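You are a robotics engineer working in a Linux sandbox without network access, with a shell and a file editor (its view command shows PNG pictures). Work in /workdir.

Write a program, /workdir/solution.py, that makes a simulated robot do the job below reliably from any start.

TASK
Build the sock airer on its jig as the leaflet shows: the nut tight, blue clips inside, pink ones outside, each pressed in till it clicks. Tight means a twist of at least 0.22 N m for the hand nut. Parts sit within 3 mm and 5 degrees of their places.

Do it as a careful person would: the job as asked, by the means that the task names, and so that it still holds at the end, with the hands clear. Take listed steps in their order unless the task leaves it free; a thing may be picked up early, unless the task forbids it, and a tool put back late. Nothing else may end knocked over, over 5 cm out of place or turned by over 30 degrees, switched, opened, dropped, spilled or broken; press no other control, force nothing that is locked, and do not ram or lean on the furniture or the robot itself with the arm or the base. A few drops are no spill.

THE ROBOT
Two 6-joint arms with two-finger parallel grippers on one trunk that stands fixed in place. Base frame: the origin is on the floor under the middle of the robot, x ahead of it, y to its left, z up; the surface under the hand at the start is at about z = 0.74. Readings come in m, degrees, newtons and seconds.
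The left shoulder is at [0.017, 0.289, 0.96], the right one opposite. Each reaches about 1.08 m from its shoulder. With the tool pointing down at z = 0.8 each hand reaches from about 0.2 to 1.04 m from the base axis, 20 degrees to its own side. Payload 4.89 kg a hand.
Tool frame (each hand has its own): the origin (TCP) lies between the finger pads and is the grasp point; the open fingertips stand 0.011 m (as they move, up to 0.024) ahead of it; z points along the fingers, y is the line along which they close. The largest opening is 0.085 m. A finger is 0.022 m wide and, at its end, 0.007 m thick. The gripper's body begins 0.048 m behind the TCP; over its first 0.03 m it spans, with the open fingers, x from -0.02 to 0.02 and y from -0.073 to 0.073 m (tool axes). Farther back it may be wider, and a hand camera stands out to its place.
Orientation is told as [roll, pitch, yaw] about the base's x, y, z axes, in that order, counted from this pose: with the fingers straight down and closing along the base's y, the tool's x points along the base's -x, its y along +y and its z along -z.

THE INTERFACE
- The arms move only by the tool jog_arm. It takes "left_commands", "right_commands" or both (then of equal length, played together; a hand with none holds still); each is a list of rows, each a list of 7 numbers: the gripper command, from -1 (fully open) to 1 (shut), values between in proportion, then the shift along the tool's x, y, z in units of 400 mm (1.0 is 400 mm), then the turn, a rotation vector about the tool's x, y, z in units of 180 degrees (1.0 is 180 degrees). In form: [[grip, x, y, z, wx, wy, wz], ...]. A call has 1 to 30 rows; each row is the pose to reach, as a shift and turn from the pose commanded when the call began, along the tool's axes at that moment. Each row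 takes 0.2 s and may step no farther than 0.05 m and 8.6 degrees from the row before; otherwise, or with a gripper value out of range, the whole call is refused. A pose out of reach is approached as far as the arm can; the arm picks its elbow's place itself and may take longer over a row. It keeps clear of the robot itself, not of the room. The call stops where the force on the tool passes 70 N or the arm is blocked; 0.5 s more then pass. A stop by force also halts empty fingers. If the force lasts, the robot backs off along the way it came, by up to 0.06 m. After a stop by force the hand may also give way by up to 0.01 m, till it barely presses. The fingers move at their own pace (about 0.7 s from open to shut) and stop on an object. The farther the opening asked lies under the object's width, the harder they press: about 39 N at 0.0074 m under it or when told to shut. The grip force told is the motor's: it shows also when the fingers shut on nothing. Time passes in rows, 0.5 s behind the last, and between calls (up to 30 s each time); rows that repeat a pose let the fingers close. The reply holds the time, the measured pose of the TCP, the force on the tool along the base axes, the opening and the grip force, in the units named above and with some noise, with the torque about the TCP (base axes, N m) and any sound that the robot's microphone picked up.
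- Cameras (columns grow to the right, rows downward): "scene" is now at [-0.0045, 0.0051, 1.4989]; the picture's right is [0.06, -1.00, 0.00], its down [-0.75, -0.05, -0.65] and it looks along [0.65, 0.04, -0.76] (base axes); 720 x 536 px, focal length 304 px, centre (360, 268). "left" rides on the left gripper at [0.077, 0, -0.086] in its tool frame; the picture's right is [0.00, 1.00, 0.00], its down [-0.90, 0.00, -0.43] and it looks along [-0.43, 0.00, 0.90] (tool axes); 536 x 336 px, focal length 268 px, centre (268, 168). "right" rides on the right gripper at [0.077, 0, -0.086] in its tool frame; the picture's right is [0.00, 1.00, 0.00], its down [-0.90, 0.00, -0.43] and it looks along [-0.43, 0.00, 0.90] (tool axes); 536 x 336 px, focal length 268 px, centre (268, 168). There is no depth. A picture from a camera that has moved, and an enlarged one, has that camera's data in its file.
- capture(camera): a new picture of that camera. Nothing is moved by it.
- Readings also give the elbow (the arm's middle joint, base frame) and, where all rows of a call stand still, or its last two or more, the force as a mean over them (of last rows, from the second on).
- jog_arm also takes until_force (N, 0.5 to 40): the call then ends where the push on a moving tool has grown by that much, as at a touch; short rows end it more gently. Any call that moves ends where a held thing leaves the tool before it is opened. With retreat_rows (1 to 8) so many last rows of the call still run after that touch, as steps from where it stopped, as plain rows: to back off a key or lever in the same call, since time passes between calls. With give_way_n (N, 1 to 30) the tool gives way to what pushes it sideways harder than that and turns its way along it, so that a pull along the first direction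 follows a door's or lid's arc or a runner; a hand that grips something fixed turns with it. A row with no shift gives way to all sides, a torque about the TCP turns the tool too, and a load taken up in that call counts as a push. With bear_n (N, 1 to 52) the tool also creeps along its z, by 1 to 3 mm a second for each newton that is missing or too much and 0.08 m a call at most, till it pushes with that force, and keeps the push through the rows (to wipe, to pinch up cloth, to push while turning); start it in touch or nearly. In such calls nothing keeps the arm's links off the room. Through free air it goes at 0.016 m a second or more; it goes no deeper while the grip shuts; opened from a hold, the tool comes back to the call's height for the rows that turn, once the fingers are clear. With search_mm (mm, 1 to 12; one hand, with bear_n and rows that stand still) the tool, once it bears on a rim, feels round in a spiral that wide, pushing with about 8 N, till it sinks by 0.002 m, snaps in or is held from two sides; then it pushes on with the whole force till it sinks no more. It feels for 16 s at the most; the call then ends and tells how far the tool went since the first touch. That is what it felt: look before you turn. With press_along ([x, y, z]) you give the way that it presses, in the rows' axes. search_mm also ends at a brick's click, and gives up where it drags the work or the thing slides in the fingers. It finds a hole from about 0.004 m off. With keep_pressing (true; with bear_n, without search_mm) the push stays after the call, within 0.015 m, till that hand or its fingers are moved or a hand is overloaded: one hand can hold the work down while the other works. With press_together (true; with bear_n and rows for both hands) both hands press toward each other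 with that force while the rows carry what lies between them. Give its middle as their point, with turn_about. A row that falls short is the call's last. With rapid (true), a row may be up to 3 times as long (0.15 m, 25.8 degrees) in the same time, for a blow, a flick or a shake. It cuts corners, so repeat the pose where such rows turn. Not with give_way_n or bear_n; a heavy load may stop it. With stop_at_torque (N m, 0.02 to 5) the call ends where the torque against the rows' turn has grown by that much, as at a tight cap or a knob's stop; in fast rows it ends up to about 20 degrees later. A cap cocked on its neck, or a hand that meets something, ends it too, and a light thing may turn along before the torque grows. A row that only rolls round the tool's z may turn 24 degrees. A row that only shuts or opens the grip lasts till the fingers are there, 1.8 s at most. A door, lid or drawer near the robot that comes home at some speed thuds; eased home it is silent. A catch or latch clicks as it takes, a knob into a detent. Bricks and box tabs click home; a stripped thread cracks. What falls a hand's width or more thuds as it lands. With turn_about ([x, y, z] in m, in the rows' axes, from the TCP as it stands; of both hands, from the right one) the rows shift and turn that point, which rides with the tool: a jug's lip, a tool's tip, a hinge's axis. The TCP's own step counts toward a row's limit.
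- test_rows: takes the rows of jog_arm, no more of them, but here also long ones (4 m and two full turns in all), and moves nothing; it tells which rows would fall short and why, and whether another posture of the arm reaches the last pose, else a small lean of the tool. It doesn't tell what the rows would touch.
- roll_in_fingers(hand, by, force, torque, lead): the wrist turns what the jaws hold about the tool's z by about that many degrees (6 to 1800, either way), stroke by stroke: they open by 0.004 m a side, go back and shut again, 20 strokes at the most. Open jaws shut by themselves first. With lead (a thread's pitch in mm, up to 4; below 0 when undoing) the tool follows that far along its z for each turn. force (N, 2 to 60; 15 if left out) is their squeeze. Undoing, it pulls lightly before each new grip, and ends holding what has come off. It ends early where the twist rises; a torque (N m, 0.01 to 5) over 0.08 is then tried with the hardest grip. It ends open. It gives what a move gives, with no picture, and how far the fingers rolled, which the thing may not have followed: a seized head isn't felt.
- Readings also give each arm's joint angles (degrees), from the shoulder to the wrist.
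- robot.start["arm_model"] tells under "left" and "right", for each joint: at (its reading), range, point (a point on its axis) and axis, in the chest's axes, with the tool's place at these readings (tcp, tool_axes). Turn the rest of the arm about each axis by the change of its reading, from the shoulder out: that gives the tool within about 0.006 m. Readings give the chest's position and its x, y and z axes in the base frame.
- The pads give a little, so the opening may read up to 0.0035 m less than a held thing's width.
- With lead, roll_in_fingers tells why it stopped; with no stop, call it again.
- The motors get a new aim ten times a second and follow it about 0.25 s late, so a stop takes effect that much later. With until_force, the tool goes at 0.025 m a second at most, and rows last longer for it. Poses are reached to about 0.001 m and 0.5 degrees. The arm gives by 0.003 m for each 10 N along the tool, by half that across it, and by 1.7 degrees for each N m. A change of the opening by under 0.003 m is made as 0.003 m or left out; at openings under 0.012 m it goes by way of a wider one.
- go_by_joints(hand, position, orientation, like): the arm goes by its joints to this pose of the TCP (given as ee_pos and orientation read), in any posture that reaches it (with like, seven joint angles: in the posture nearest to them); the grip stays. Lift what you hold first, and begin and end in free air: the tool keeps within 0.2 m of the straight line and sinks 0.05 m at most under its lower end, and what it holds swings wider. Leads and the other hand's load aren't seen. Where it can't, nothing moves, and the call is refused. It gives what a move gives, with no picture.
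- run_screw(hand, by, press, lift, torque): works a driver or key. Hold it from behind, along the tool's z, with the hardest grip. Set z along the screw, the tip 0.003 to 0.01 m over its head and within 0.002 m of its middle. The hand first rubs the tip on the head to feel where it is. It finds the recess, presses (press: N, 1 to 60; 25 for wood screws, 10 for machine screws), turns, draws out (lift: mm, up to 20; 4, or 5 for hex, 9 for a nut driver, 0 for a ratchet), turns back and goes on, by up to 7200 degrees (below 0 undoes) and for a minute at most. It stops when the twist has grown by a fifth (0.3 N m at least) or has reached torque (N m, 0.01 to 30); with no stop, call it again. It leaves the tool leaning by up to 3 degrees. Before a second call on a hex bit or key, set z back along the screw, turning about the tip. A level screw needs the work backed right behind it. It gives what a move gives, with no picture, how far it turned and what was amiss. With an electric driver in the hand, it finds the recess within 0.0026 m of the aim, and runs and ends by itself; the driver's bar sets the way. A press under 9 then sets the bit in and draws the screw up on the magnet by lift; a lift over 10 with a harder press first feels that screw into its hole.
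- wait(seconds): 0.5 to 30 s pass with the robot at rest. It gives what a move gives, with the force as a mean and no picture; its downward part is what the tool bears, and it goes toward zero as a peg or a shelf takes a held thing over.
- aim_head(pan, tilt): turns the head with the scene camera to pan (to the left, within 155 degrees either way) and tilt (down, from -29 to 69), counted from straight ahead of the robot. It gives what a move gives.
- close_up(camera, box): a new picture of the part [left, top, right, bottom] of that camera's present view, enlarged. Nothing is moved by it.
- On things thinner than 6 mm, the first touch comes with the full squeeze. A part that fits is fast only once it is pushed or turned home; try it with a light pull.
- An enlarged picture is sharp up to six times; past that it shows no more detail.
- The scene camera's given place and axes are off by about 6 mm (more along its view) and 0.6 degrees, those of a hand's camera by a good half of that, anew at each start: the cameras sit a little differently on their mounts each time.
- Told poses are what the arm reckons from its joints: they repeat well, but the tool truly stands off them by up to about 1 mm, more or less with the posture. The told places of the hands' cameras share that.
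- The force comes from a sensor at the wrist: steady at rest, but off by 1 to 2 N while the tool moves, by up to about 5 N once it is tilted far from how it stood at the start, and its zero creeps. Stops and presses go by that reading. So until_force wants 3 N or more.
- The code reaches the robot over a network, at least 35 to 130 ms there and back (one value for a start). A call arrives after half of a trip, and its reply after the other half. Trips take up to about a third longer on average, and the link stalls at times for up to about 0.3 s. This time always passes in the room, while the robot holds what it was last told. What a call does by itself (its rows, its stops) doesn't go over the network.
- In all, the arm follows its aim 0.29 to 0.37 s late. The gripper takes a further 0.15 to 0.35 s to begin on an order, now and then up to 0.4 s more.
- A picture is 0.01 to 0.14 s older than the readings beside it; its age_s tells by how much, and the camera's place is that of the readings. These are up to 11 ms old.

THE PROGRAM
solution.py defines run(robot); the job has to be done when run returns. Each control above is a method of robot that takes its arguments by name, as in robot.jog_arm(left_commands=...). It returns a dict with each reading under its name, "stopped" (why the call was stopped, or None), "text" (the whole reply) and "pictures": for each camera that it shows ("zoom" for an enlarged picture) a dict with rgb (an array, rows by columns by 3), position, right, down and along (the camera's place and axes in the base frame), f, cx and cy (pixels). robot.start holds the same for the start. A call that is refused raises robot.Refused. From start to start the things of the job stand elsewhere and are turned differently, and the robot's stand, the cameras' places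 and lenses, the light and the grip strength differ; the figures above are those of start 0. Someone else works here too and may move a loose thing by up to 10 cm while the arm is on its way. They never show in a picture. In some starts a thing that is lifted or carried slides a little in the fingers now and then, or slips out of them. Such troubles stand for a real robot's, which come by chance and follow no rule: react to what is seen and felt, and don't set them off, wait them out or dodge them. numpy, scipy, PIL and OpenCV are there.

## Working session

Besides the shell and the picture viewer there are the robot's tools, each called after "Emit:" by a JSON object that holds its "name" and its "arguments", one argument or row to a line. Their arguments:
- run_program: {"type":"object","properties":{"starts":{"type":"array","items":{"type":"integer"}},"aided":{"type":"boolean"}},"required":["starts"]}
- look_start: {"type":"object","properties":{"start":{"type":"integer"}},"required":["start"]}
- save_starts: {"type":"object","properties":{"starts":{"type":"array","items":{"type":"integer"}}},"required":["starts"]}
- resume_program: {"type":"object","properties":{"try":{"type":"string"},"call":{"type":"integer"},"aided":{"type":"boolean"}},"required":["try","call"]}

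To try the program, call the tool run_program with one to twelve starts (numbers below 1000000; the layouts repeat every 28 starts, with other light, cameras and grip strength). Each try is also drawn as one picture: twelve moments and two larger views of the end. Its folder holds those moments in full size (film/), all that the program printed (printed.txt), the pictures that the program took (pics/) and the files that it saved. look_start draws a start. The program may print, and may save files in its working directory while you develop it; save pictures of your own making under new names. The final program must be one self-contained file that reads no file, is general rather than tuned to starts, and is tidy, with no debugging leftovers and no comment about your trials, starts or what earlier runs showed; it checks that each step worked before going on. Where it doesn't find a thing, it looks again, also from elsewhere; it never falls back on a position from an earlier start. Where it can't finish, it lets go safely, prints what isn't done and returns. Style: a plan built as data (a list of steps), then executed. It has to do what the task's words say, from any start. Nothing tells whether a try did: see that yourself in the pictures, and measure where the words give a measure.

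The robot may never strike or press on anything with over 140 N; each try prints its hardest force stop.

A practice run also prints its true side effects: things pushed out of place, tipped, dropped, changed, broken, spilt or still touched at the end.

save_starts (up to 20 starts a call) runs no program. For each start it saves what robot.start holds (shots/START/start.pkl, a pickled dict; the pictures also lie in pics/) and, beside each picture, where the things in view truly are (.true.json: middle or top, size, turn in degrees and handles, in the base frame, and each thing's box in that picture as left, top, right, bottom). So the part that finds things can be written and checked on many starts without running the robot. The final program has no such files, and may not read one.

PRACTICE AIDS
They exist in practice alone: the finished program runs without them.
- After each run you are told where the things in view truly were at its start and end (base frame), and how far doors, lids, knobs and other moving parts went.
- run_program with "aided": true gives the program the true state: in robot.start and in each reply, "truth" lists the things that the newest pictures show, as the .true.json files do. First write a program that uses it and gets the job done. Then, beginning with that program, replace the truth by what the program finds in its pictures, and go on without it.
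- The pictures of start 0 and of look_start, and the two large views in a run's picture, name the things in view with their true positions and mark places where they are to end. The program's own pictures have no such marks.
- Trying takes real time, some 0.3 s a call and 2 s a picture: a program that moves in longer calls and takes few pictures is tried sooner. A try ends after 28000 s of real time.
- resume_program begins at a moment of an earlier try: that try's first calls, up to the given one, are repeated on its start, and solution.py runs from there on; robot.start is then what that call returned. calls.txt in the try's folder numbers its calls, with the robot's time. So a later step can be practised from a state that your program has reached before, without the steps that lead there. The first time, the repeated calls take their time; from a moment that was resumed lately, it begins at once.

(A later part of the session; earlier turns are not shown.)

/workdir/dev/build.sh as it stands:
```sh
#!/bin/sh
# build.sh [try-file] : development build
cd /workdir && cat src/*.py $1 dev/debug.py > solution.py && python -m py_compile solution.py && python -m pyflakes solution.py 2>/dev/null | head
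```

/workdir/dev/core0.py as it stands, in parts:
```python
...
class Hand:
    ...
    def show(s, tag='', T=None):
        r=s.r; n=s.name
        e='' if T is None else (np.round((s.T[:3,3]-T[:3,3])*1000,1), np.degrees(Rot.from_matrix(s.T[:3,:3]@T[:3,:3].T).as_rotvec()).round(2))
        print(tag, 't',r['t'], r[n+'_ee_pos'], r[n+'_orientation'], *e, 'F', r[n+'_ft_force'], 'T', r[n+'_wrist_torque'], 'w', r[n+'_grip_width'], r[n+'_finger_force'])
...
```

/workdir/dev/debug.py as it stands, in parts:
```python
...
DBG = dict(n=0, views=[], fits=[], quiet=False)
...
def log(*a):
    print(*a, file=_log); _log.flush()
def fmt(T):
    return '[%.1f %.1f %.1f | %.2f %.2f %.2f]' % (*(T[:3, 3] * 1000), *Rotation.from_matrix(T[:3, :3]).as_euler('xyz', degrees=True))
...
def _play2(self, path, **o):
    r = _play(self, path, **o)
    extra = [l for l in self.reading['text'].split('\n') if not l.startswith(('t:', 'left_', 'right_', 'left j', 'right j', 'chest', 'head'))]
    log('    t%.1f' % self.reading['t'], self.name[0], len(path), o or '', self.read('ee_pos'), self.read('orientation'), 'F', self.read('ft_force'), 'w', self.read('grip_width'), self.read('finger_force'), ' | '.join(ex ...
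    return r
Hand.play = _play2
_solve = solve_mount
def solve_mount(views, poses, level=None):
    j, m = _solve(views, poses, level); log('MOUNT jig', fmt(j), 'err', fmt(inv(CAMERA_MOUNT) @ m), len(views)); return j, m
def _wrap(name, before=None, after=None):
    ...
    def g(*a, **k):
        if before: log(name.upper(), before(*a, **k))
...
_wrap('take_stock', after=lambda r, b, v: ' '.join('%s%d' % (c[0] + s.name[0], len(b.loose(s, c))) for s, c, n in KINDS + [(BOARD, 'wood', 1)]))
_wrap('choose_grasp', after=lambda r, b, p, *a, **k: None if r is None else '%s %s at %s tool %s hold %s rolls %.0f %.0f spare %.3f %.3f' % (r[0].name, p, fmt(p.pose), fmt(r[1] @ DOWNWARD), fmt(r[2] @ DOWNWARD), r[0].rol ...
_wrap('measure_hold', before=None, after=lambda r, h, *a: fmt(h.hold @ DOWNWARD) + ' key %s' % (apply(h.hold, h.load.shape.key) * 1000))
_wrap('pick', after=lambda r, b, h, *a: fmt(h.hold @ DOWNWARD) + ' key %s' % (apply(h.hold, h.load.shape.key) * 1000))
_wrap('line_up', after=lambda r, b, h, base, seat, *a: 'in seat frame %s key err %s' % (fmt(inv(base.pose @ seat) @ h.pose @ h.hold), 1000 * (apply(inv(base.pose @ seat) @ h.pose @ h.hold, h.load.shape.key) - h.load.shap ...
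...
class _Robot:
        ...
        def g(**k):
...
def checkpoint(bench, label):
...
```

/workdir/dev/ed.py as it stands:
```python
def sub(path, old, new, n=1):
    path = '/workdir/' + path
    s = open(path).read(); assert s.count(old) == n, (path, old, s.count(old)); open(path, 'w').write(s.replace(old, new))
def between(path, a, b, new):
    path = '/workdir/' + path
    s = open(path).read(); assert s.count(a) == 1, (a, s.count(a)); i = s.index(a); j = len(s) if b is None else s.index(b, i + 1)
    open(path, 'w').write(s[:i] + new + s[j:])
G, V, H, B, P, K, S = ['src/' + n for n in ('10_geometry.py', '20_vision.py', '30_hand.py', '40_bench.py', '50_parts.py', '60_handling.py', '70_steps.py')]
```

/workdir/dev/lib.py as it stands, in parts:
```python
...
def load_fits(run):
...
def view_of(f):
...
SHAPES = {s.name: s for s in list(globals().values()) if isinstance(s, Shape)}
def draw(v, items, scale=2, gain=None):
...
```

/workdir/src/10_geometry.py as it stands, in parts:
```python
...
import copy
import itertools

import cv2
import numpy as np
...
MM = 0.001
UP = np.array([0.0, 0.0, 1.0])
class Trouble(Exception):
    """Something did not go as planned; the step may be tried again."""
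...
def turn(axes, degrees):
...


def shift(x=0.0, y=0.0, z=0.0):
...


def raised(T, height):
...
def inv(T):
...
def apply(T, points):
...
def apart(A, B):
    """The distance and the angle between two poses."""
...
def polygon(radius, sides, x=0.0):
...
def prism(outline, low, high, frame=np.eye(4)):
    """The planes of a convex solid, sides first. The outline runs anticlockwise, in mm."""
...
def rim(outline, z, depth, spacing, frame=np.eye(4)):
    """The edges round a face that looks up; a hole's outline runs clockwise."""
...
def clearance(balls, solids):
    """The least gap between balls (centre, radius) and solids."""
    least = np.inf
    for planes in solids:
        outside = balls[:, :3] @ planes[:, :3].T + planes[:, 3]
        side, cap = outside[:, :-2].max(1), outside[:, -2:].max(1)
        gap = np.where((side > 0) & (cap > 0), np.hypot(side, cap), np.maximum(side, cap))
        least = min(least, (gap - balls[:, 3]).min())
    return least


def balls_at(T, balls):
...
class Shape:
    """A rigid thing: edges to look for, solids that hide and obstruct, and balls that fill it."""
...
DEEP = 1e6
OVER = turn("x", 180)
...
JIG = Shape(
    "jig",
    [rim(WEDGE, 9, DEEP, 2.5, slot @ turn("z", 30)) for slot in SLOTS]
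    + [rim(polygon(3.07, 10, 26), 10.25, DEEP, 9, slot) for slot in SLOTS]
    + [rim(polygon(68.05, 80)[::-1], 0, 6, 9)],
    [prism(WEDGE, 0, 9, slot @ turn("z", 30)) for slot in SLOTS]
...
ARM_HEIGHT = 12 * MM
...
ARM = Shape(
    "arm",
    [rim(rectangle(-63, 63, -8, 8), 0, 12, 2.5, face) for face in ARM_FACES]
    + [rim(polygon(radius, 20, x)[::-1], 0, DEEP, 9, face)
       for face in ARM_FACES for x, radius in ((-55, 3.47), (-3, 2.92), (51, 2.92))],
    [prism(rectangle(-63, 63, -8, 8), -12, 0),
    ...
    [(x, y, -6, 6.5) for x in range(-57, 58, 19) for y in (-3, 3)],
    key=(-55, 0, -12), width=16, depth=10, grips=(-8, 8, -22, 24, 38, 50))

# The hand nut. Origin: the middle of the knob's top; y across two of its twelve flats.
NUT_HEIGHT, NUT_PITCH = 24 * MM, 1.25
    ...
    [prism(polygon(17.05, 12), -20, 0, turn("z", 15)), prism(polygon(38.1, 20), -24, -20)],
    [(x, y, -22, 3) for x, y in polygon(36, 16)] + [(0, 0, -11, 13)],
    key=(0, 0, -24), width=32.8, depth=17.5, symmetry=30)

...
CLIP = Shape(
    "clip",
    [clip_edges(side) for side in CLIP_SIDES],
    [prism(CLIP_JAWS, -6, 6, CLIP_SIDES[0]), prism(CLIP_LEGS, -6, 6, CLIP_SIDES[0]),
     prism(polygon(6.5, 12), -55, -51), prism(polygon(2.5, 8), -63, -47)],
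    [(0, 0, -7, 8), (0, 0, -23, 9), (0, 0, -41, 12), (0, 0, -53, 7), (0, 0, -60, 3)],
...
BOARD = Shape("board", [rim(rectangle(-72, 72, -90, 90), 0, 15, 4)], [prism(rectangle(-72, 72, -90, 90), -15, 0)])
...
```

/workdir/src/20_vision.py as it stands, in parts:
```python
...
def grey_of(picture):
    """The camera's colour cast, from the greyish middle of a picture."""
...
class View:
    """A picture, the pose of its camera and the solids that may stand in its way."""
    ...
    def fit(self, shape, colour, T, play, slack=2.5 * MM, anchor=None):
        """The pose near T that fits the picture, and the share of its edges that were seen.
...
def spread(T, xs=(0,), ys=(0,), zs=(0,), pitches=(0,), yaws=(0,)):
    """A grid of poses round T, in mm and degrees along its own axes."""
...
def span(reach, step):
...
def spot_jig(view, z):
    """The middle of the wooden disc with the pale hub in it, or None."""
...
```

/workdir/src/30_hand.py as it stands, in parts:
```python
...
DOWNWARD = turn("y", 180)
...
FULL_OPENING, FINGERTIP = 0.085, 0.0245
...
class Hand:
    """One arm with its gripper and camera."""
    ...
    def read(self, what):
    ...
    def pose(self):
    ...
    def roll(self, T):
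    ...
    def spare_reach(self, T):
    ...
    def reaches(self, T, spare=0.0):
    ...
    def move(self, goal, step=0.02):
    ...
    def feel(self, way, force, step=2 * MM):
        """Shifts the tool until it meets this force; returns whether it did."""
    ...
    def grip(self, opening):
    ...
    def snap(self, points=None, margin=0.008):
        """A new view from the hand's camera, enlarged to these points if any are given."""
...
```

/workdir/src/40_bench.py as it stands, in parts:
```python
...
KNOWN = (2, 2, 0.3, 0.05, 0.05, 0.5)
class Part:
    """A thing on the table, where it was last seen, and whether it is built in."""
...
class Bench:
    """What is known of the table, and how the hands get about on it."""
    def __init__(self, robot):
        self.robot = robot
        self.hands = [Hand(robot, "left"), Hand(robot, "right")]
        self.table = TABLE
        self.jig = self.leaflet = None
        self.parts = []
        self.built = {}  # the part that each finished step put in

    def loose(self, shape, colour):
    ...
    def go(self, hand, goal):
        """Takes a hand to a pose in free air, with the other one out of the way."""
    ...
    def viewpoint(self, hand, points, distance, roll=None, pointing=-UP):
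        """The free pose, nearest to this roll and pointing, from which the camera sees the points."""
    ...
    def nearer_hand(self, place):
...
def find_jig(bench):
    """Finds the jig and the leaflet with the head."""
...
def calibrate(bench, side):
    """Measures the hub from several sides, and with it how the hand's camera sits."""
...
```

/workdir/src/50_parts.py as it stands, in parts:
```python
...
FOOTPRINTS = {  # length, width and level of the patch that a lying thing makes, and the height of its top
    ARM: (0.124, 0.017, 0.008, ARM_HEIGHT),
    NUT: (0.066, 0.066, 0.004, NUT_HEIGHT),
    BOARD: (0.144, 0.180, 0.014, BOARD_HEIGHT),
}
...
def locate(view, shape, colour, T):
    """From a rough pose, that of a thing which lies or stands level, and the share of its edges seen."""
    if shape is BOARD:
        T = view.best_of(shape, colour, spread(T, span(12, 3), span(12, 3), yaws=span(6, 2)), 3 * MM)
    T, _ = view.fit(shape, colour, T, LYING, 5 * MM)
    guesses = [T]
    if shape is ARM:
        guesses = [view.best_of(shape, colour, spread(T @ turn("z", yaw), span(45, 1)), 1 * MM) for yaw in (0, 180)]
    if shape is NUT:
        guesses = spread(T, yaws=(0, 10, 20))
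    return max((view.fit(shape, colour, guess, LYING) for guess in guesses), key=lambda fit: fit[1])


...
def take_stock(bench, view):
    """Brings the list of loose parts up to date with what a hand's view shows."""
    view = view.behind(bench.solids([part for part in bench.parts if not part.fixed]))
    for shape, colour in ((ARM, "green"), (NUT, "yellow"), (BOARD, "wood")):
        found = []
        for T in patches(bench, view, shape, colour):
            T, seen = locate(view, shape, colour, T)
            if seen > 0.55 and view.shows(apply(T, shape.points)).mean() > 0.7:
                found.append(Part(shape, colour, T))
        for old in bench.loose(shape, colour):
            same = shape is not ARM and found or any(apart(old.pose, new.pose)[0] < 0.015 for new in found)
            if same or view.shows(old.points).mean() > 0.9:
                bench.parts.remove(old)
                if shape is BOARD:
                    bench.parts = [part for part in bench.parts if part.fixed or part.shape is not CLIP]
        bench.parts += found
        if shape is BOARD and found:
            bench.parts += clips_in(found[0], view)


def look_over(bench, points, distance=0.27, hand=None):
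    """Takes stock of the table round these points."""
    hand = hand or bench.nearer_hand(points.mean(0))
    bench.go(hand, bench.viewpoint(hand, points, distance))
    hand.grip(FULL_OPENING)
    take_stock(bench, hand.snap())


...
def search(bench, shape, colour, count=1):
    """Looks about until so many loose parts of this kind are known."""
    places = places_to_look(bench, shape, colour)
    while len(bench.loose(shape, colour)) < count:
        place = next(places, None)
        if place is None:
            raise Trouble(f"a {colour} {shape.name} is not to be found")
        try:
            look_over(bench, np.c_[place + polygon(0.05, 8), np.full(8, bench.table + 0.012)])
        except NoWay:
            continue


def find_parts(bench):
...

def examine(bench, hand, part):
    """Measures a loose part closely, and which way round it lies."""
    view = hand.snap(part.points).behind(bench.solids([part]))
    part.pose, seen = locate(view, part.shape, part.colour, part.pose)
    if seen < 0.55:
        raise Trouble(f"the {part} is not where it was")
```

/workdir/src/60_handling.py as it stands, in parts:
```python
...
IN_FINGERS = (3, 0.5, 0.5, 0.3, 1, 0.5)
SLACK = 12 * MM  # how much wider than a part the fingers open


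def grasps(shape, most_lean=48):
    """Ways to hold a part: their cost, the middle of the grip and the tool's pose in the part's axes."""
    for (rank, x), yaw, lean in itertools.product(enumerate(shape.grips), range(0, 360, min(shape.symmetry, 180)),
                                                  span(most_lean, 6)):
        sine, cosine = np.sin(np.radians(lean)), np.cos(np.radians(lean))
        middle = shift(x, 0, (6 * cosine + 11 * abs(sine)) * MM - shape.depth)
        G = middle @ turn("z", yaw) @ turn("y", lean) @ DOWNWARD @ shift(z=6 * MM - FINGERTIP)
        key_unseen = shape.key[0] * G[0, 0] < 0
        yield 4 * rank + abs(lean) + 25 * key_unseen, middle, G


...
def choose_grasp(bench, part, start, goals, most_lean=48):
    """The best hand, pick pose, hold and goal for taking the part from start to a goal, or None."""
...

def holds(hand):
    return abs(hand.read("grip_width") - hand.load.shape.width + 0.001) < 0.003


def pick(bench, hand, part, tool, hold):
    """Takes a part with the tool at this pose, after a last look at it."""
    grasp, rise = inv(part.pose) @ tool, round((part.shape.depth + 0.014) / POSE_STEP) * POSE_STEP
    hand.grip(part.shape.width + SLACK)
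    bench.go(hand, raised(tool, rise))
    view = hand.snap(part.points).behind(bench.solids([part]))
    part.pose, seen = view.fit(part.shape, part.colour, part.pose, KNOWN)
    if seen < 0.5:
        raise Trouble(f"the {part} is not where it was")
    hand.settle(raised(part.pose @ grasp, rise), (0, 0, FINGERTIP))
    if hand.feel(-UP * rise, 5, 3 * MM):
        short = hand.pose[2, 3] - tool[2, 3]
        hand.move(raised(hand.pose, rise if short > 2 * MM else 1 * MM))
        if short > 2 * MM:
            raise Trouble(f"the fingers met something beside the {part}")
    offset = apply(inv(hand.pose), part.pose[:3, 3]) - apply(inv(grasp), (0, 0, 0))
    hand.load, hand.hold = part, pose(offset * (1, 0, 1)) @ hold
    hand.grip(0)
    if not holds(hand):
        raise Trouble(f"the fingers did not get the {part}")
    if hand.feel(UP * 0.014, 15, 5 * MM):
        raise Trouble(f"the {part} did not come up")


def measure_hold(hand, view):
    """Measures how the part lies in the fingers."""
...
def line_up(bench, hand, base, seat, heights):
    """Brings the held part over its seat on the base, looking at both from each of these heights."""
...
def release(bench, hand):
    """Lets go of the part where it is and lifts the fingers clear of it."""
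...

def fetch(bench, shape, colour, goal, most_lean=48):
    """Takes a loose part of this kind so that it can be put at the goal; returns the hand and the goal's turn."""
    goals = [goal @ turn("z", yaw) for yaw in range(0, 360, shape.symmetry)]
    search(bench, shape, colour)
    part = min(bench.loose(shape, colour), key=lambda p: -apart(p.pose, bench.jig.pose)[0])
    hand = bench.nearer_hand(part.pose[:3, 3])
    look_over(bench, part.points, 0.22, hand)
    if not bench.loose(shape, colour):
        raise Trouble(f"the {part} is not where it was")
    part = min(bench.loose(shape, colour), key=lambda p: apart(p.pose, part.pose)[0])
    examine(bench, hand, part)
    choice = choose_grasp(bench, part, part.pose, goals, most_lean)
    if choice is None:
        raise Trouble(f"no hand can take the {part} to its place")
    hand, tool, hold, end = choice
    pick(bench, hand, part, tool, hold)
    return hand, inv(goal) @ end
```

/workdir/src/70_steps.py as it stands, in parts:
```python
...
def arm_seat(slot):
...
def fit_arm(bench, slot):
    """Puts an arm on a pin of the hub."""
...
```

View /workdir/tmp/a.png

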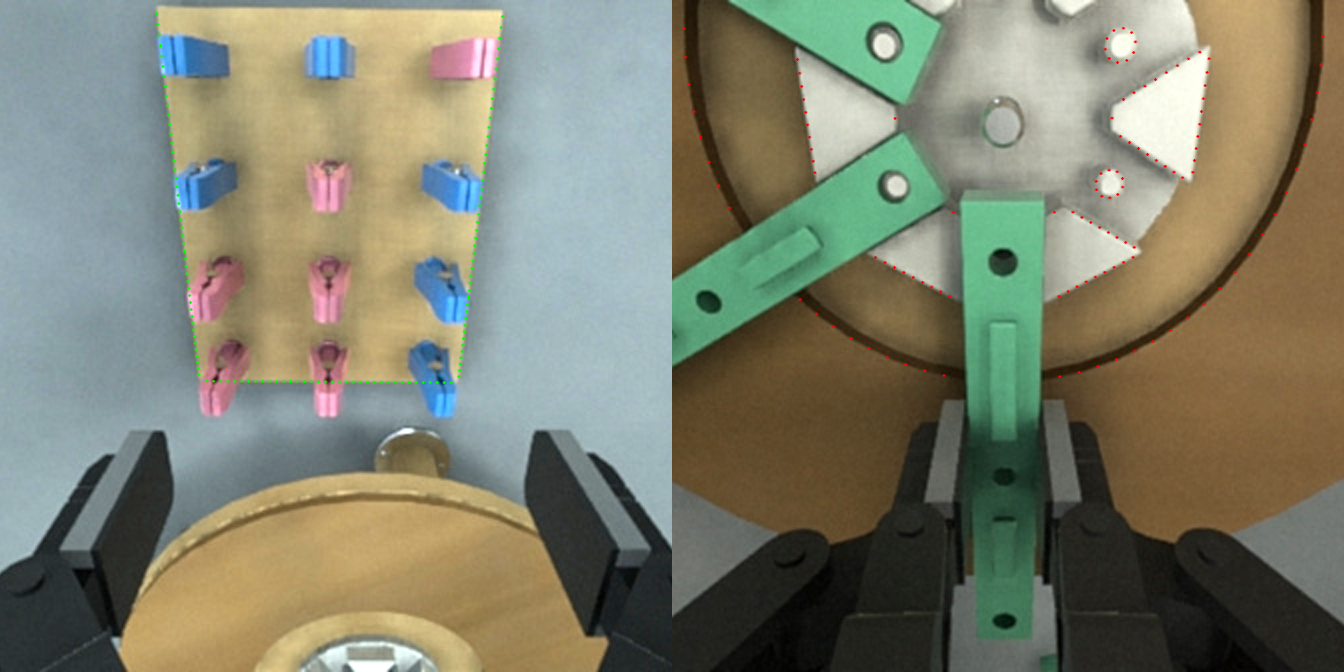

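```bash
cd /workdir && python - <<'E'
exec(open('/workdir/dev/ed.py').read())
between(G,'# The hand nut.','    [(x, y, -22, 3)','''# The hand nut, taken as round. Origin: the middle of the knob's top.
NUT_HEIGHT, NUT_PITCH = 24 * MM, 1.25
NUT = Shape(
    "nut",
    [rim(polygon(16.75, 48), 0, 20, 9), rim(polygon(4.24, 30)[::-1], 0, DEEP, 9),
     rim(polygon(38.1, 60), -20, 4, 9), rim(polygon(38.1, 60), 24, 4, 9, OVER)],
    [prism(polygon(16.9, 16), -20, 0), prism(polygon(38.1, 20), -24, -20)],
''')
sub(G,'width=32.8','width=33.5')
sub(P,'''    if shape is NUT:
        guesses = spread(T, yaws=(0, 10, 20))
''','')
sub(P,'distance=0.27, hand=None','')
sub(P,'def look_over(bench, points, ):','def look_over(bench, place):')
sub(P,'''round these points."""
    hand = hand or bench.nearer_hand(points.mean(0))
    bench.go(hand, bench.viewpoint(hand, points, distance))
    hand.grip(FULL_OPENING)
''','''round this place."""
    points = np.c_[place + polygon(0.05, 8), np.full(8, bench.table + 0.012)]
    hand = bench.nearer_hand(points.mean(0))
    bench.go(hand, bench.viewpoint(hand, points, 0.32))
    hand.grip(FULL_OPENING)
''')
sub(P,'look_over(bench, np.c_[place + polygon(0.05, 8), np.full(8, bench.table + 0.012)])','look_over(bench, np.array(place))')
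sub(P,'''        bench.parts += found
''','''        bench.parts += found
        bench.ground += [point for part in found for point in part.points[:, :2]]
''')
sub(P,'''.mean() > 0.7:
''','''.mean() > (0.75 if shape is BOARD else 0.55):
''')
between(P,'def examine',None,'')
sub(B,'''        self.built = {}  # the part''','''        self.ground = []  # points at which things were seen to lie on the table
        self.built = {}   # the part''')
sub(K,'''    part.pose, seen = view.fit(part.shape, part.colour, part.pose, KNOWN)
    if seen < 0.5:
        raise Trouble(f"the {part} is not where it was")
''','''    T, seen = locate(view, part.shape, part.colour, part.pose)
    distance, angle = apart(T, part.pose)
    if seen < 0.6 or distance > 0.006 or angle > 12:
        bench.parts.remove(part)
        look_over(bench, part.pose[:2, 3])
        raise Trouble(f"the {part} is not where it was")
    part.pose = T
''')
between(K,'def fetch(',None,'''def set_down(bench, hand, goal):
    """Puts the held part on the table."""
    bench.go(hand, raised(goal @ inv(hand.hold), 0.03))
    measure_hold(hand, hand.snap(apply(hand.pose @ hand.hold, hand.load.shape.points)))
    hand.move(raised(goal @ inv(hand.hold), 0.006))
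    hand.feel(-UP * 0.009, 4, 1 * MM)
    release(bench, hand)


def turns_of(shape, T):
    return [T @ turn("z", yaw) for yaw in range(0, 360, shape.symmetry)]


def free_places(bench, part):
    """Poses at which the part could lie well clear of all else, those handiest for both hands first."""
    outline, solids = cv2.convexHull(np.float32(bench.ground)), bench.solids([part])
    places = [place for place in itertools.product(np.arange(0.4, 0.9, 0.03), span(0.6, 0.03))
              if cv2.pointPolygonTest(outline, place, True) > 0.03]
    for place in sorted(places, key=lambda place: np.hypot(place[0] - 0.5, place[1])):
        for yaw in range(0, part.shape.symmetry, 90):
            T = pose((*place, bench.table + FOOTPRINTS[part.shape][3])) @ turn("z", yaw)
            if clearance(balls_at(T, part.shape.balls), solids) > 0.04:
                yield T


def fetch(bench, shape, colour, goal, most_lean=48):
    """Takes a loose part so that it can be put at the goal; returns the hand and the goal's turn.

    A part that no grasp takes there directly is first laid down at a handier place.
    """
    search(bench, shape, colour)
    parts = sorted(bench.loose(shape, colour), key=lambda part: apart(part.pose, goal)[0])
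    for part in parts:
        choice = choose_grasp(bench, part, part.pose, turns_of(shape, goal), most_lean)
        if choice:
            pick(bench, part, *choice[:3])
            return choice[0], inv(goal) @ choice[3]
    for part in parts:
        for place in itertools.islice(free_places(bench, part), 0, 60, 3):
            choice = choose_grasp(bench, part, part.pose, turns_of(shape, place))
            if choice and choose_grasp(bench, part, place, turns_of(shape, goal), most_lean):
                pick(bench, part, *choice[:3])
                set_down(bench, choice[0], choice[3])
                return fetch(bench, shape, colour, goal, most_lean)
    raise Trouble(f"no hand can take a {colour} {shape.name} to its place")


''')
sub(K,'def pick(bench, hand, part, tool, hold)','def pick(bench, part, hand, tool, hold)')
sub('dev/debug.py',"_wrap('pick', after=lambda r, b, h, *a:","_wrap('pick', after=lambda r, b, p, h, *a:")
sub('dev/debug.py',"_solve = solve_mount\n","""_settle = Hand.settle
def _settle2(self, goal, key=(0, 0, 0)):
    n = self.robot.calls; DBG['quiet'] = True
    try: _settle(self, goal, key)
    finally: DBG['quiet'] = False
    log('    settle x%d' % (self.robot.calls - n), self.read('ee_pos'), self.read('orientation'), 'key err', 1000 * (apply(self.pose, key) - apply(goal, key)), 'ang %.2f' % apart(self.pose, goal)[1])
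Hand.settle = _settle2
_solve = solve_mount
""")
sub('dev/debug.py',"    extra = [l for","    if DBG['quiet'] and not r: return r\n    extra = [l for")
E
cat > dev/try1.py <<'E'
def run(robot):
    b = Bench(robot)
    find_jig(b); log('jig', fmt(b.jig.pose), fmt(b.leaflet))
    calibrate(b, 'left')
    calibrate(b, 'right')
    find_parts(b)
    for p in b.parts: log('PART', p, fmt(p.pose))
    for k in range(6):
        checkpoint(b, 'arm %d' % k)
        fit_arm(b, k)
        log('RESULT', fmt(inv(b.jig.pose @ arm_seat(k)) @ b.built['arm', k].pose))
    checkpoint(b, 'nut')
    seat = shift(z=ARM_HEIGHT + NUT_HEIGHT)
    hand, way = fetch(b, NUT, 'yellow', b.jig.pose @ seat, 0)
    line_up(b, hand, b.jig, seat @ way, (0.03, 0.017))
    checkpoint(b, 'over stud')
    hand.feel(-UP * 0.008, 4, 0.5 * MM)
    log('NUT', fmt(inv(b.jig.pose @ seat) @ hand.pose @ hand.hold))
    checkpoint(b, 'on stud')
    for k in range(4):
        hand.reading = robot.roll_in_fingers(hand=hand.name, by=360 if k == 0 else 1800, lead=1.25, torque=0.3)
        log('NUT', fmt(inv(b.jig.pose @ seat) @ hand.pose @ hand.hold))
        hand.snap(apply(b.jig.pose @ seat, NUT.points), 0.02)
        log([t for t in DBG['truth'] if 'nut' in str(t)] if isinstance(DBG['truth'], list) else DBG['truth'])
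E
dev/build.sh dev/try1.py
```

```text
(no output)
```

Emit:
{"name": "run_program", "arguments": {
  "starts": [19],
  "aided": true
}}

```text
start 19: the program crashed; ended at 143 s after 72 calls; force stops 0; side effects: sa arm1 is still touched; picture: runs/014_start19/film.png
truly, at the start (base frame, m): airer arm middle [0.551, 0.167, 0.747], turned 11.0 degrees; airer arm middle [0.407, 0.237, 0.747], turned -134.0 degrees; airer arm middle [0.544, 0.29, 0.747], turned 20.0 degrees; airer arm middle [0.724, 0.283, 0.747], turned -19.0 degrees; airer arm middle [0.564, 0.42, 0.747], turned -12.0 degrees; airer arm middle [0.612, 0.546, 0.747], turned -5.0 degrees; sock clip middle [0.523, -0.323, 0.778], turned -30.0 degrees; sock clip middle [0.479, -0.296, 0.778], turned -30.0 degrees; sock clip middle [0.457, -0.23, 0.778], turned -30.0 degrees; sock clip middle [0.547, -0.283, 0.778], turned -30.0 degrees; sock clip middle [0.504, -0.151, 0.778], turned -30.0 degrees; sock clip middle [0.48, -0.191, 0.778], turned -30.0 degrees; sock clip middle [0.549, -0.177, 0.778], turned -30.0 degrees; sock clip middle [0.502, -0.257, 0.778], turned -30.0 degrees; sock clip middle [0.57, -0.243, 0.778], turned -30.0 degrees; sock clip middle [0.525, -0.217, 0.778], turned -30.0 degrees
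truly, at the end (base frame, m): airer arm middle [0.694, 0.04, 0.839], turned 30.0 degrees; airer arm middle [0.407, 0.237, 0.747], turned -134.0 degrees; airer arm middle [0.544, 0.29, 0.747], turned 20.0 degrees; airer arm middle [0.724, 0.283, 0.747], turned -19.0 degrees; airer arm middle [0.564, 0.42, 0.747], turned -12.0 degrees; sock clip middle [0.523, -0.323, 0.778], turned -30.0 degrees; sock clip middle [0.479, -0.296, 0.778], turned -30.0 degrees; sock clip middle [0.457, -0.23, 0.778], turned -30.0 degrees; sock clip middle [0.547, -0.283, 0.778], turned -30.0 degrees; sock clip middle [0.504, -0.151, 0.778], turned -30.0 degrees; sock clip middle [0.48, -0.191, 0.778], turned -30.0 degrees; sock clip middle [0.549, -0.177, 0.778], turned -30.0 degrees; sock clip middle [0.502, -0.257, 0.778], turned -30.0 degrees; sock clip middle [0.57, -0.243, 0.778], turned -30.0 degrees; sock clip middle [0.525, -0.217, 0.778], turned -30.0 degrees; sock clip middle [0.434, -0.27, 0.778], turned -30.0 degrees
Traceback (most recent call last):
  File "solution.py", line 1282, in run
    _run(robot)
    ~~~~^^^^^^^
  File "solution.py", line 1166, in run
    fit_arm(b, k)
    ~~~~~~~^^^^^^
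  File "solution.py", line 1146, in fit_arm
    line_up(bench, hand, bench.jig, seat, (0.024, PIN_HEIGHT + 0.003))
    ~~~~~~~^^^^^^^^^^^^^^^^^^^^^^^^^^^^^^^^^^^^^^^^^^^^^^^^^^^^^^^^^^^
  File "solution.py", line 1228, in g
    r = f(*a, **k)
  File "solution.py", line 1070, in line_up
    measure_hold(hand, view)
    ~~~~~~~~~~~~^^^^^^^^^^^^
  File "solution.py", line 1228, in g
    r = f(*a, **k)
  File "solution.py", line 1058, in measure_hold
    raise Trouble(f"the {part} is not made out in the fingers")
<run_path>.Trouble: the green arm is not made out in the fingers
```

```bash
cd /workdir && L=runs/014_start19/log.txt; grep -E 'RESULT|LINE_UP|TROUBLE|CHECKP|TAKE' $L | cut -c1-150; awk '/CHECKPOINT.*nut/{n++} n>=1' $L | cut -c1-420
```

```text
TAKE_STOCK -> ga0 yn0 bc6 pc6 wb1
TAKE_STOCK -> ga0 yn1 bc6 pc6 wb1
TAKE_STOCK -> ga3 yn1 bc6 pc6 wb1
TAKE_STOCK -> ga5 yn1 bc6 pc6 wb1
TAKE_STOCK -> ga6 yn1 bc6 pc6 wb1
CHECKPOINT 61 arm 0
TROUBLE the green arm is not made out in the fingers
```

```bash
cd /workdir && L=runs/014_start19/log.txt; awk '/CHECKPOINT/{n++} n>=1' $L | cut -c1-250; cat > dev/show.py <<'E'
import sys
exec(open('/workdir/dev/lib.py').read())
# show.py run scale cols n...
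F=load_fits(sys.argv[1]); sc=float(sys.argv[2]); cols=int(sys.argv[3]); ims=[]
for n in sys.argv[4:]:
    f=F[int(n.rstrip('r'))]; s=SHAPES[f['shape']]
    im=draw(view_of(f),[] if n.endswith('r') else [(s,f['T'],(255,0,255)),(s,f['R'],(0,255,255))],sc); cv2.putText(im,n,(4,16),0,0.6,(0,0,255),2); ims.append(im)
while len(ims)%cols: ims.append(ims[0]*0)
cv2.imwrite('/workdir/tmp/a.png',np.vstack([np.hstack(ims[k:k+cols]) for k in range(0,len(ims),cols)]))
E
N=$(grep -c ' fit ' $L); python dev/show.py 014_start19 1.4 2 $((N-2)) $N
```

```text
CHECKPOINT 61 arm 0
CHOOSE_GRASP -> left green arm at [550.0 166.8 752.0 | 0.00 -0.00 10.81] tool [514.8 160.0 766.6 | 0.00 -48.00 10.81] hold [-13.1 0.0 36.3 | 0.00 48.00 0.00] rolls 28 56 spare 0.122 0.251
    t127.5 l 2  [0.4131, 0.2346, 0.9764] [-0.2, -0.2, -58.9] F [0.2, 0.1, 0.2] w 0.0284 0.1 
    t131.8 l 18  [0.5146, 0.1603, 0.7906] [0.1, -47.9, 10.5] F [-1.8, 1.3, 1.2] w 0.0284 0.0 
  fit 51 arm green [551.3 166.1 751.4 | -0.00 0.00 10.57] seen 0.98 of 169 f 762
  fit 52 arm green [551.3 166.2 751.4 | -0.00 0.00 10.57] seen 0.98 of 169 f 762
  fit 53 arm green [546.7 165.3 751.4 | 0.00 0.00 -169.43] seen 0.72 of 178 f 762
    settle x1 [0.5168, 0.1593, 0.7896] [0.1, -47.9, 10.5] key err [ 0.56 -0.28 -0.4 ] ang 0.12
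    t135.1 l 8 {'until_force': 5} [0.5171, 0.1592, 0.7655] [0.1, -47.9, 10.5] F [-1.5, 1.8, 0.8] w 0.0284 0.0 
    t136.6 l 2  [0.5172, 0.1592, 0.7654] [0.1, -47.9, 10.5] F [-1.8, 1.9, 0.9] w 0.0158 36.8 
    t137.8 l 3 {'until_force': 15} [0.5171, 0.1591, 0.7797] [0.1, -47.9, 10.5] F [-1.7, 1.6, 0.0] w 0.0158 36.7 
PICK -> [-13.0 0.0 35.4 | 0.00 48.00 0.00] key [32.76  0.    2.54]
    t141.9 l 17  [0.6644, 0.023, 0.8682] [-0.1, -48.0, 30.4] F [-1.5, 1.2, 1.0] w 0.0158 37.1 
  fit 54 arm green [694.9 41.1 854.2 | -0.07 0.03 30.69] seen 0.51 of 135 f 367
MEASURE_HOLD -> [-13.3 0.3 35.7 | -0.40 48.03 -0.54] key [32.36 -0.06  2.84]
  fit 55 jig None [625.0 -0.7 817.4 | -0.04 0.02 30.05] seen 0.71 of 233 f 367
    settle x1 [0.6641, 0.0222, 0.8575] [-0.1, -48.0, 29.8] key err [-0.36  0.1   0.15] ang 0.05
  fit 56 arm green [693.9 39.5 843.5 | -0.05 0.11 30.05] seen 0.50 of 135 f 358
TROUBLE the green arm is not made out in the fingers
REAL 84 s, cpu 13 s
```

View /workdir/tmp/a.png

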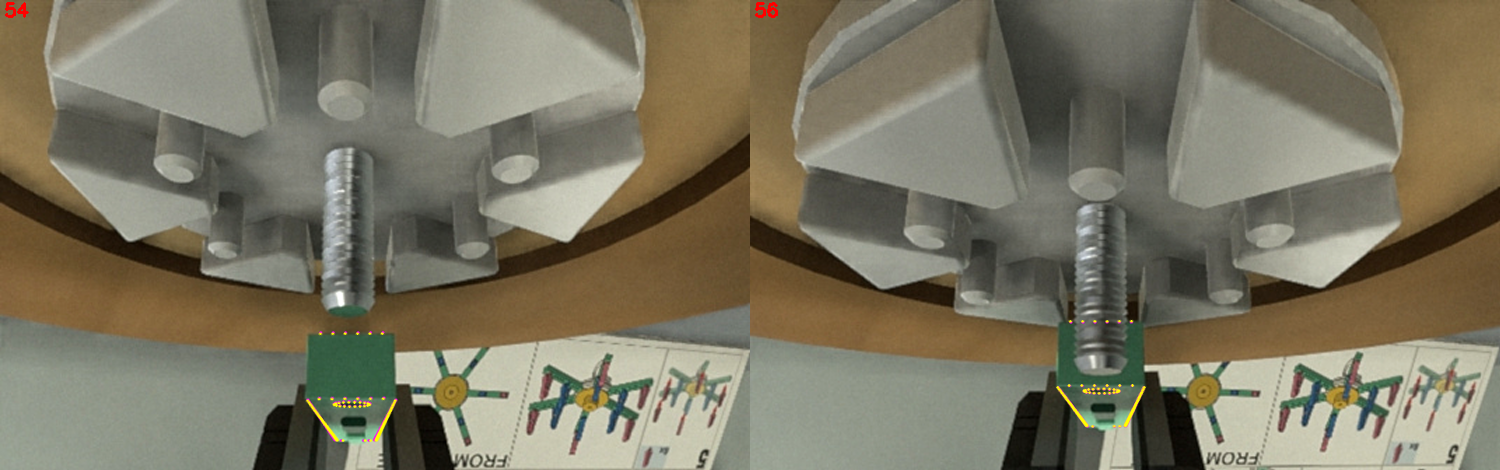

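```bash
cd /workdir && python - <<'E'
exec(open('/workdir/dev/ed.py').read())
sub(G,'grips=(-8, 8, -22, 24, 38, 50)','grips=(-8, 8, -22, 24, 40, -40, 56, -56)')
between(K,'def grasps(','def holds(','''def grasps(shape, most_lean):
    """Ways to hold a part: their cost, the middle of the grip and the tool's pose in the part's axes."""
    for (rank, x), yaw, lean in itertools.product(enumerate(shape.grips), range(0, 360, min(shape.symmetry, 180)),
                                                  span(most_lean, 6)):
        sine, cosine = np.sin(np.radians(lean)), np.cos(np.radians(lean))
        middle = shift(x, 0, (6 * cosine + 11 * abs(sine)) * MM - shape.depth)
        G = middle @ turn("z", yaw) @ turn("y", lean) @ DOWNWARD @ shift(z=6 * MM - FINGERTIP)
        key_unseen, grazing = shape.key[0] * G[0, 0] < 0, max(0, -lean - 18)
        yield 4 * rank + abs(lean) + 15 * key_unseen + 3 * grazing, middle, G


def passable(bench, hand, T, width, rise, solids):
    """The gap round the open hand, from just over this pose to that far above it."""
    body = hand.body(T, width + SLACK)
    return bench.gap(np.vstack([body + (0, 0, height, 0) for height in np.arange(4 * MM, rise, 0.012)]), solids)


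def choose_grasp(bench, part, start, goal, most_lean=48):
    """The best way to take the part from start to the goal, or None."""
    shape, solids, options = part.shape, bench.solids([part]), []
    goals = [goal @ turn("z", yaw) for yaw in range(0, 360, shape.symmetry)]
    cants = [(3 * abs(cant), shift(z=0.3 * MM * abs(cant)) @ turn("x", cant))
             for cant in ((0, -6, 6, -12, 12) if shape is ARM else (0,))]

    def usable(hand, T):
        return T[2, 2] < -0.55 and hand.reaches(T, 0.006) and hand.reaches(raised(T, 0.03), 0.004)

    for hand, (cost, middle, G) in itertools.product(bench.hands, list(grasps(shape, most_lean))):
        ends = [end for end in goals if usable(hand, end @ G)]
        picks = [(extra, start @ middle @ cant @ inv(middle) @ G) for extra, cant in cants if ends]
        for (extra, T), end in itertools.product([pick for pick in picks if usable(hand, pick[1])], ends):
            stretch = sum(150 * max(0, 0.06 - hand.spare_reach(P)) for P in (T, end @ G))
            effort = 0.01 * abs(hand.roll(T) - hand.roll(end @ G)) + 10 * apart(hand.pose, T)[0]
            options.append(Grasp(cost + extra + stretch + effort, part, hand, T, inv(G), end))
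    best = None
    for option in sorted(options, key=lambda option: option.cost):
        if best and option.cost >= best.cost:
            break
        gap = passable(bench, option.hand, option.tool, shape.width, 0.1, solids)
        if gap > 1.5 * MM:
            gap = min(gap, passable(bench, option.hand, option.goal @ inv(option.hold), shape.width, 0.06, solids))
        option = option._replace(cost=option.cost + 10 * max(0, 5 - gap / MM))
        if gap > 1.5 * MM and (not best or option.cost < best.cost):
            best = option
    return best


''')
sub(K,'''SLACK = 12 * MM  # how much wider than a part the fingers open
''','''SLACK = 12 * MM  # how much wider than a part the fingers open
DETOUR = 35      # the cost of laying a part down on the way; a degree of lean costs 1

Grasp = namedtuple("Grasp", "cost part hand tool hold goal")
''')
sub(G,'import itertools\n','import itertools\nfrom collections import namedtuple\n')
sub(K,'''def pick(bench, part, hand, tool, hold):
    """Takes a part with the tool at this pose, after a last look at it."""
''','''def pick(bench, choice):
    """Takes a part as chosen, after a last look at it."""
    _, part, hand, tool, hold, _ = choice
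''')
between(K,'def turns_of(','def free_places(','')
between(K,'def fetch(',None,'''def choose_route(bench, parts, goal, most_lean):
    """The cheapest grasps that bring one of these parts to the goal: one, or two with a stop on the table."""
    routes = []

    def cost(route):
        return sum(grasp.cost + DETOUR for grasp in route) - DETOUR if all(route) else np.inf

    for part in parts:
        routes.append([choose_grasp(bench, part, part.pose, goal, most_lean)])
        if cost(routes[-1]) < 15:
            break
    for part in parts:
        for place in itertools.islice(free_places(bench, part), 0, 24, 3):
            if min(map(cost, routes)) < DETOUR + 25:
                break
            second = choose_grasp(bench, part, place, goal, most_lean)
            if cost([second]) + DETOUR < min(map(cost, routes)):
                routes.append([choose_grasp(bench, part, part.pose, place), second])
    if min(map(cost, routes)) == np.inf:
        raise Trouble(f"no hand can take the {parts[0]} to its place")
    return min(routes, key=cost)


def fetch(bench, shape, colour, goal, most_lean=48):
    """Takes a loose part so that it can be put at the goal; returns the hand and the goal's turn."""
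    for _ in range(3):
        search(bench, shape, colour)
        route = choose_route(bench, sorted(bench.loose(shape, colour), key=lambda p: apart(p.pose, goal)[0]), goal, most_lean)
        pick(bench, route[0])
        if len(route) == 1:
            return route[0].hand, inv(goal) @ route[0].goal
        set_down(bench, route[0].hand, route[0].goal)
    raise Trouble(f"no hand can take the {colour} {shape.name} to its place")


''')
sub(G,'''    least = np.inf
    for planes in solids:
        outside =''','''    least = np.inf
    middle = balls[:, :3].mean(0)
    size = (np.linalg.norm(balls[:, :3] - middle, axis=1) + balls[:, 3]).max()
    for planes in solids:
        if (planes[:, :3] @ middle + planes[:, 3]).max() - size > least:
            continue
        outside =''')
between('dev/debug.py',"_wrap('choose_grasp'","_wrap('measure_hold'","""def fmt_grasp(g):
    return 'cost %.0f %s %s at %s tool %s hold %s rolls %.0f %.0f spare %.3f %.3f' % (g.cost, g.hand.name, g.part, fmt(g.part.pose), fmt(g.tool @ DOWNWARD), fmt(g.hold @ DOWNWARD), g.hand.roll(g.tool), g.hand.roll(g.goal @ inv(g.hold)), g.hand.spare_reach(g.tool), g.hand.spare_reach(g.goal @ inv(g.hold)))
_wrap('choose_route', after=lambda r, *a, **k: '\\n   then '.join(map(fmt_grasp, r)))
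""")
sub('dev/debug.py',"_wrap('pick', after=lambda r, b, p, h, *a: fmt(h.hold @ DOWNWARD) + ' key %s' % (apply(h.hold, h.load.shape.key) * 1000))","_wrap('pick', after=lambda r, b, g: fmt(g.hand.hold @ DOWNWARD) + ' key %s' % (apply(g.hand.hold, g.part.shape.key) * 1000))")
E
cat > dev/plan_test.py <<'E'
import sys,time,types
exec(open('/workdir/dev/lib.py').read())
def make(s):
    st=pickle.load(open(f'/workdir/shots/{s}/start.pkl','rb'))
    b=Bench(types.SimpleNamespace(start=st))
    for h in b.hands:
        h.reading=dict(st); h.reading[h.name+'_ee_pos']=h.rest[:3,3]
    pic=st['pictures']['scene']; v=View(pic,grey_of({"rgb": pic["rgb"][len(pic["rgb"]) // 3:, 180:-180]}))
    m=spot_jig(v,.818); m[:2]=np.round(m[:2]/.025)*.025
    b.jig=Part(JIG,None,pose(m)@turn('z',30),True); b.parts=[b.jig]
    things={}
    for c in ('scene','left','right'):
        for t in json.load(open(f'/workdir/shots/{s}/pics/000_{c}.true.json'))['things']: things[tuple(t['centre'])]=t
    for t in things.values():
        sh,col,top={'airer arm':(ARM,'green',.752),'hand nut':(NUT,'yellow',.764),'sock clip':(CLIP,'pink',.81)}[t['name']]
        b.parts.append(Part(sh,col,pose((*t['centre'][:2],top))@turn('z',t['yaw'])))
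    b.ground=[p for q in b.parts for p in q.points[:,:2]]
    return b,v
def short(g):
    G=inv(g.hold); lean=np.degrees(np.arcsin(G[2,0])); cant=apart(g.tool@g.hold,g.part.pose)[1]
    return '%s%.0f(x%.0f l%.0f c%.0f)'%(g.hand.name[0],g.cost,apply(G,(0,0,.0185))[0]*1000,lean,cant if cant<20 else 0)
if __name__=='__main__':
  for s in map(int,sys.argv[1:]):
    b,v=make(s); t=time.time(); out=[]
    near=min((np.linalg.norm(p.points[:,:2]-b.jig.pose[:2,3],axis=1).min()) for p in b.loose(ARM,'green'))
    for k in range(6):
        goal=b.jig.pose@arm_seat(k); parts=sorted(b.loose(ARM,'green'),key=lambda p:apart(p.pose,goal)[0])
        if not parts: break
        try: r=choose_route(b,parts,goal,48)
        except Trouble: out.append('NONE'); break
        if r[0].cost>25 or len(r)>1: out.append('+'.join(map(short,r)))
        r[0].part.pose=goal; r[0].part.fixed=True
    if b.loose(NUT,'yellow'):
        try: out.append('nut '+'+'.join(map(short,choose_route(b,b.loose(NUT,'yellow'),b.jig.pose@shift(z=.036),0))))
        except Trouble: out.append('nut NONE')
    for k in range(6):
        goal=b.jig.pose@arm_seat(k)@shift(.051,0,.055)
        try:
            r=choose_route(b,sorted(b.loose(CLIP,'pink'),key=lambda p:-apart(p.pose,goal)[0])[:2],goal,48)
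            if r[0].cost>22 or len(r)>1: out.append('pink%d '%k+'+'.join(map(short,r)))
        except (Trouble,KeyError): out.append('pink%d NONE'%k)
    print(s,b.jig.pose[:2,3],'near %.3f'%near,' '.join(out),'%.0fs'%(time.time()-t),flush=True)
E
(OMP_NUM_THREADS=1 python dev/plan_test.py $(seq 0 2 27) > tmp/p0.txt 2>&1 & OMP_NUM_THREADS=1 python dev/plan_test.py $(seq 1 2 27) > tmp/p1.txt 2>&1; wait); sort -n tmp/p0.txt tmp/p1.txt
```

```text
0 [ 0.75 -0.05] near 0.186 pink0 NONE pink1 NONE pink2 NONE pink3 NONE pink4 NONE pink5 NONE 3s
1 [0.725 0.05 ] near 0.195 r52(x56 l6 c0) pink0 NONE pink1 NONE pink2 NONE pink3 NONE pink4 NONE pink5 NONE 7s
2 [0.775 0.05 ] near 0.161 pink0 NONE pink1 NONE pink2 NONE pink3 NONE pink4 NONE pink5 NONE 7s
3 [0.675 0.05 ] near 0.162 pink0 NONE pink1 NONE pink2 NONE pink3 NONE pink4 NONE pink5 NONE 6s
4 [ 0.625 -0.1  ] near 0.156 pink0 NONE pink1 NONE pink2 NONE pink3 NONE pink4 NONE pink5 NONE 6s
5 [0.775 0.   ] near 0.162 l65(x56 l6 c6)+r12(x-8 l-0 c4) pink0 NONE pink1 NONE pink2 NONE pink3 NONE pink4 NONE pink5 NONE 22s
6 [ 0.625 -0.1  ] near 0.154 pink0 NONE pink1 NONE pink2 NONE pink3 NONE pink4 NONE pink5 NONE 7s
7 [ 0.825 -0.05 ] near 0.142 l30(x-8 l-18 c0) r26(x40 l-0 c0) l31(x-8 l-18 c0) pink0 NONE pink1 NONE pink2 NONE pink3 NONE pink4 NONE pink5 NONE 8s
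8 [ 0.6 -0.1] near 0.167 pink0 NONE pink1 NONE pink2 NONE pink3 NONE pink4 NONE pink5 NONE 6s
9 [0.75 0.  ] near 0.153 r63(x-8 l-12 c12) pink0 NONE pink1 NONE pink2 NONE pink3 NONE pink4 NONE pink5 NONE 12s
10 [ 0.625 -0.1  ] near 0.203 pink0 NONE pink1 NONE pink2 NONE pink3 NONE pink4 NONE pink5 NONE 6s
11 [ 0.7  -0.05] near 0.140 l103(x56 l-12 c12) pink0 NONE pink1 NONE pink2 NONE pink3 NONE pink4 NONE pink5 NONE 28s
12 [0.75 0.  ] near 0.126 pink0 NONE pink1 NONE pink2 NONE pink3 NONE pink4 NONE pink5 NONE 7s
13 [0.675 0.05 ] near 0.172 pink0 NONE pink1 NONE pink2 NONE pink3 NONE pink4 NONE pink5 NONE 8s
14 [ 0.725 -0.025] near 0.160 pink0 NONE pink1 NONE pink2 NONE pink3 NONE pink4 NONE pink5 NONE 5s
15 [0.675 0.   ] near 0.161 l81(x-56 l30 c0)+l6(x-8 l-0 c0) pink0 NONE pink1 NONE pink2 NONE pink3 NONE pink4 NONE pink5 NONE 46s
16 [0.65 0.1 ] near 0.187 l41(x-8 l-0 c12) pink0 NONE pink1 NONE pink2 NONE pink3 NONE pink4 NONE pink5 NONE 13s
17 [ 0.675 -0.1  ] near 0.175 pink0 NONE pink1 NONE pink2 NONE pink3 NONE pink4 NONE pink5 NONE 6s
18 [0.8 0. ] near 0.162 l22(x-8 l-0 c0)+r14(x-8 l-0 c0) pink0 NONE pink1 NONE pink2 NONE pink3 NONE pink4 NONE pink5 NONE 11s
19 [0.625 0.   ] near 0.170 l68(x-22 l-18 c12) pink0 NONE pink1 NONE pink2 NONE pink3 NONE pink4 NONE pink5 NONE 38s
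20 [0.675 0.1  ] near 0.141 pink0 NONE pink1 NONE pink2 NONE pink3 NONE pink4 NONE pink5 NONE 7s
21 [0.725 0.05 ] near 0.216 l26(x-8 l-12 c0) pink0 NONE pink1 NONE pink2 NONE pink3 NONE pink4 NONE pink5 NONE 6s
22 [ 0.625 -0.05 ] near 0.157 r69(x56 l6 c6) pink0 NONE pink1 NONE pink2 NONE pink3 NONE pink4 NONE pink5 NONE 35s
23 [ 0.625 -0.05 ] near 0.189 pink0 NONE pink1 NONE pink2 NONE pink3 NONE pink4 NONE pink5 NONE 6s
24 [0.65 0.05] near 0.174 pink0 NONE pink1 NONE pink2 NONE pink3 NONE pink4 NONE pink5 NONE 7s
25 [0.625 0.   ] near 0.138 l46(x8 l-0 c12) pink0 NONE pink1 NONE pink2 NONE pink3 NONE pink4 NONE pink5 NONE 6s
26 [ 0.7  -0.05] near 0.136 r54(x24 l-0 c6) pink0 NONE pink1 NONE pink2 NONE pink3 NONE pink4 NONE pink5 NONE 7s
27 [ 0.675 -0.1  ] near 0.166 r83(x56 l6 c12) pink0 NONE pink1 NONE pink2 NONE pink3 NONE pink4 NONE pink5 NONE 41s
```

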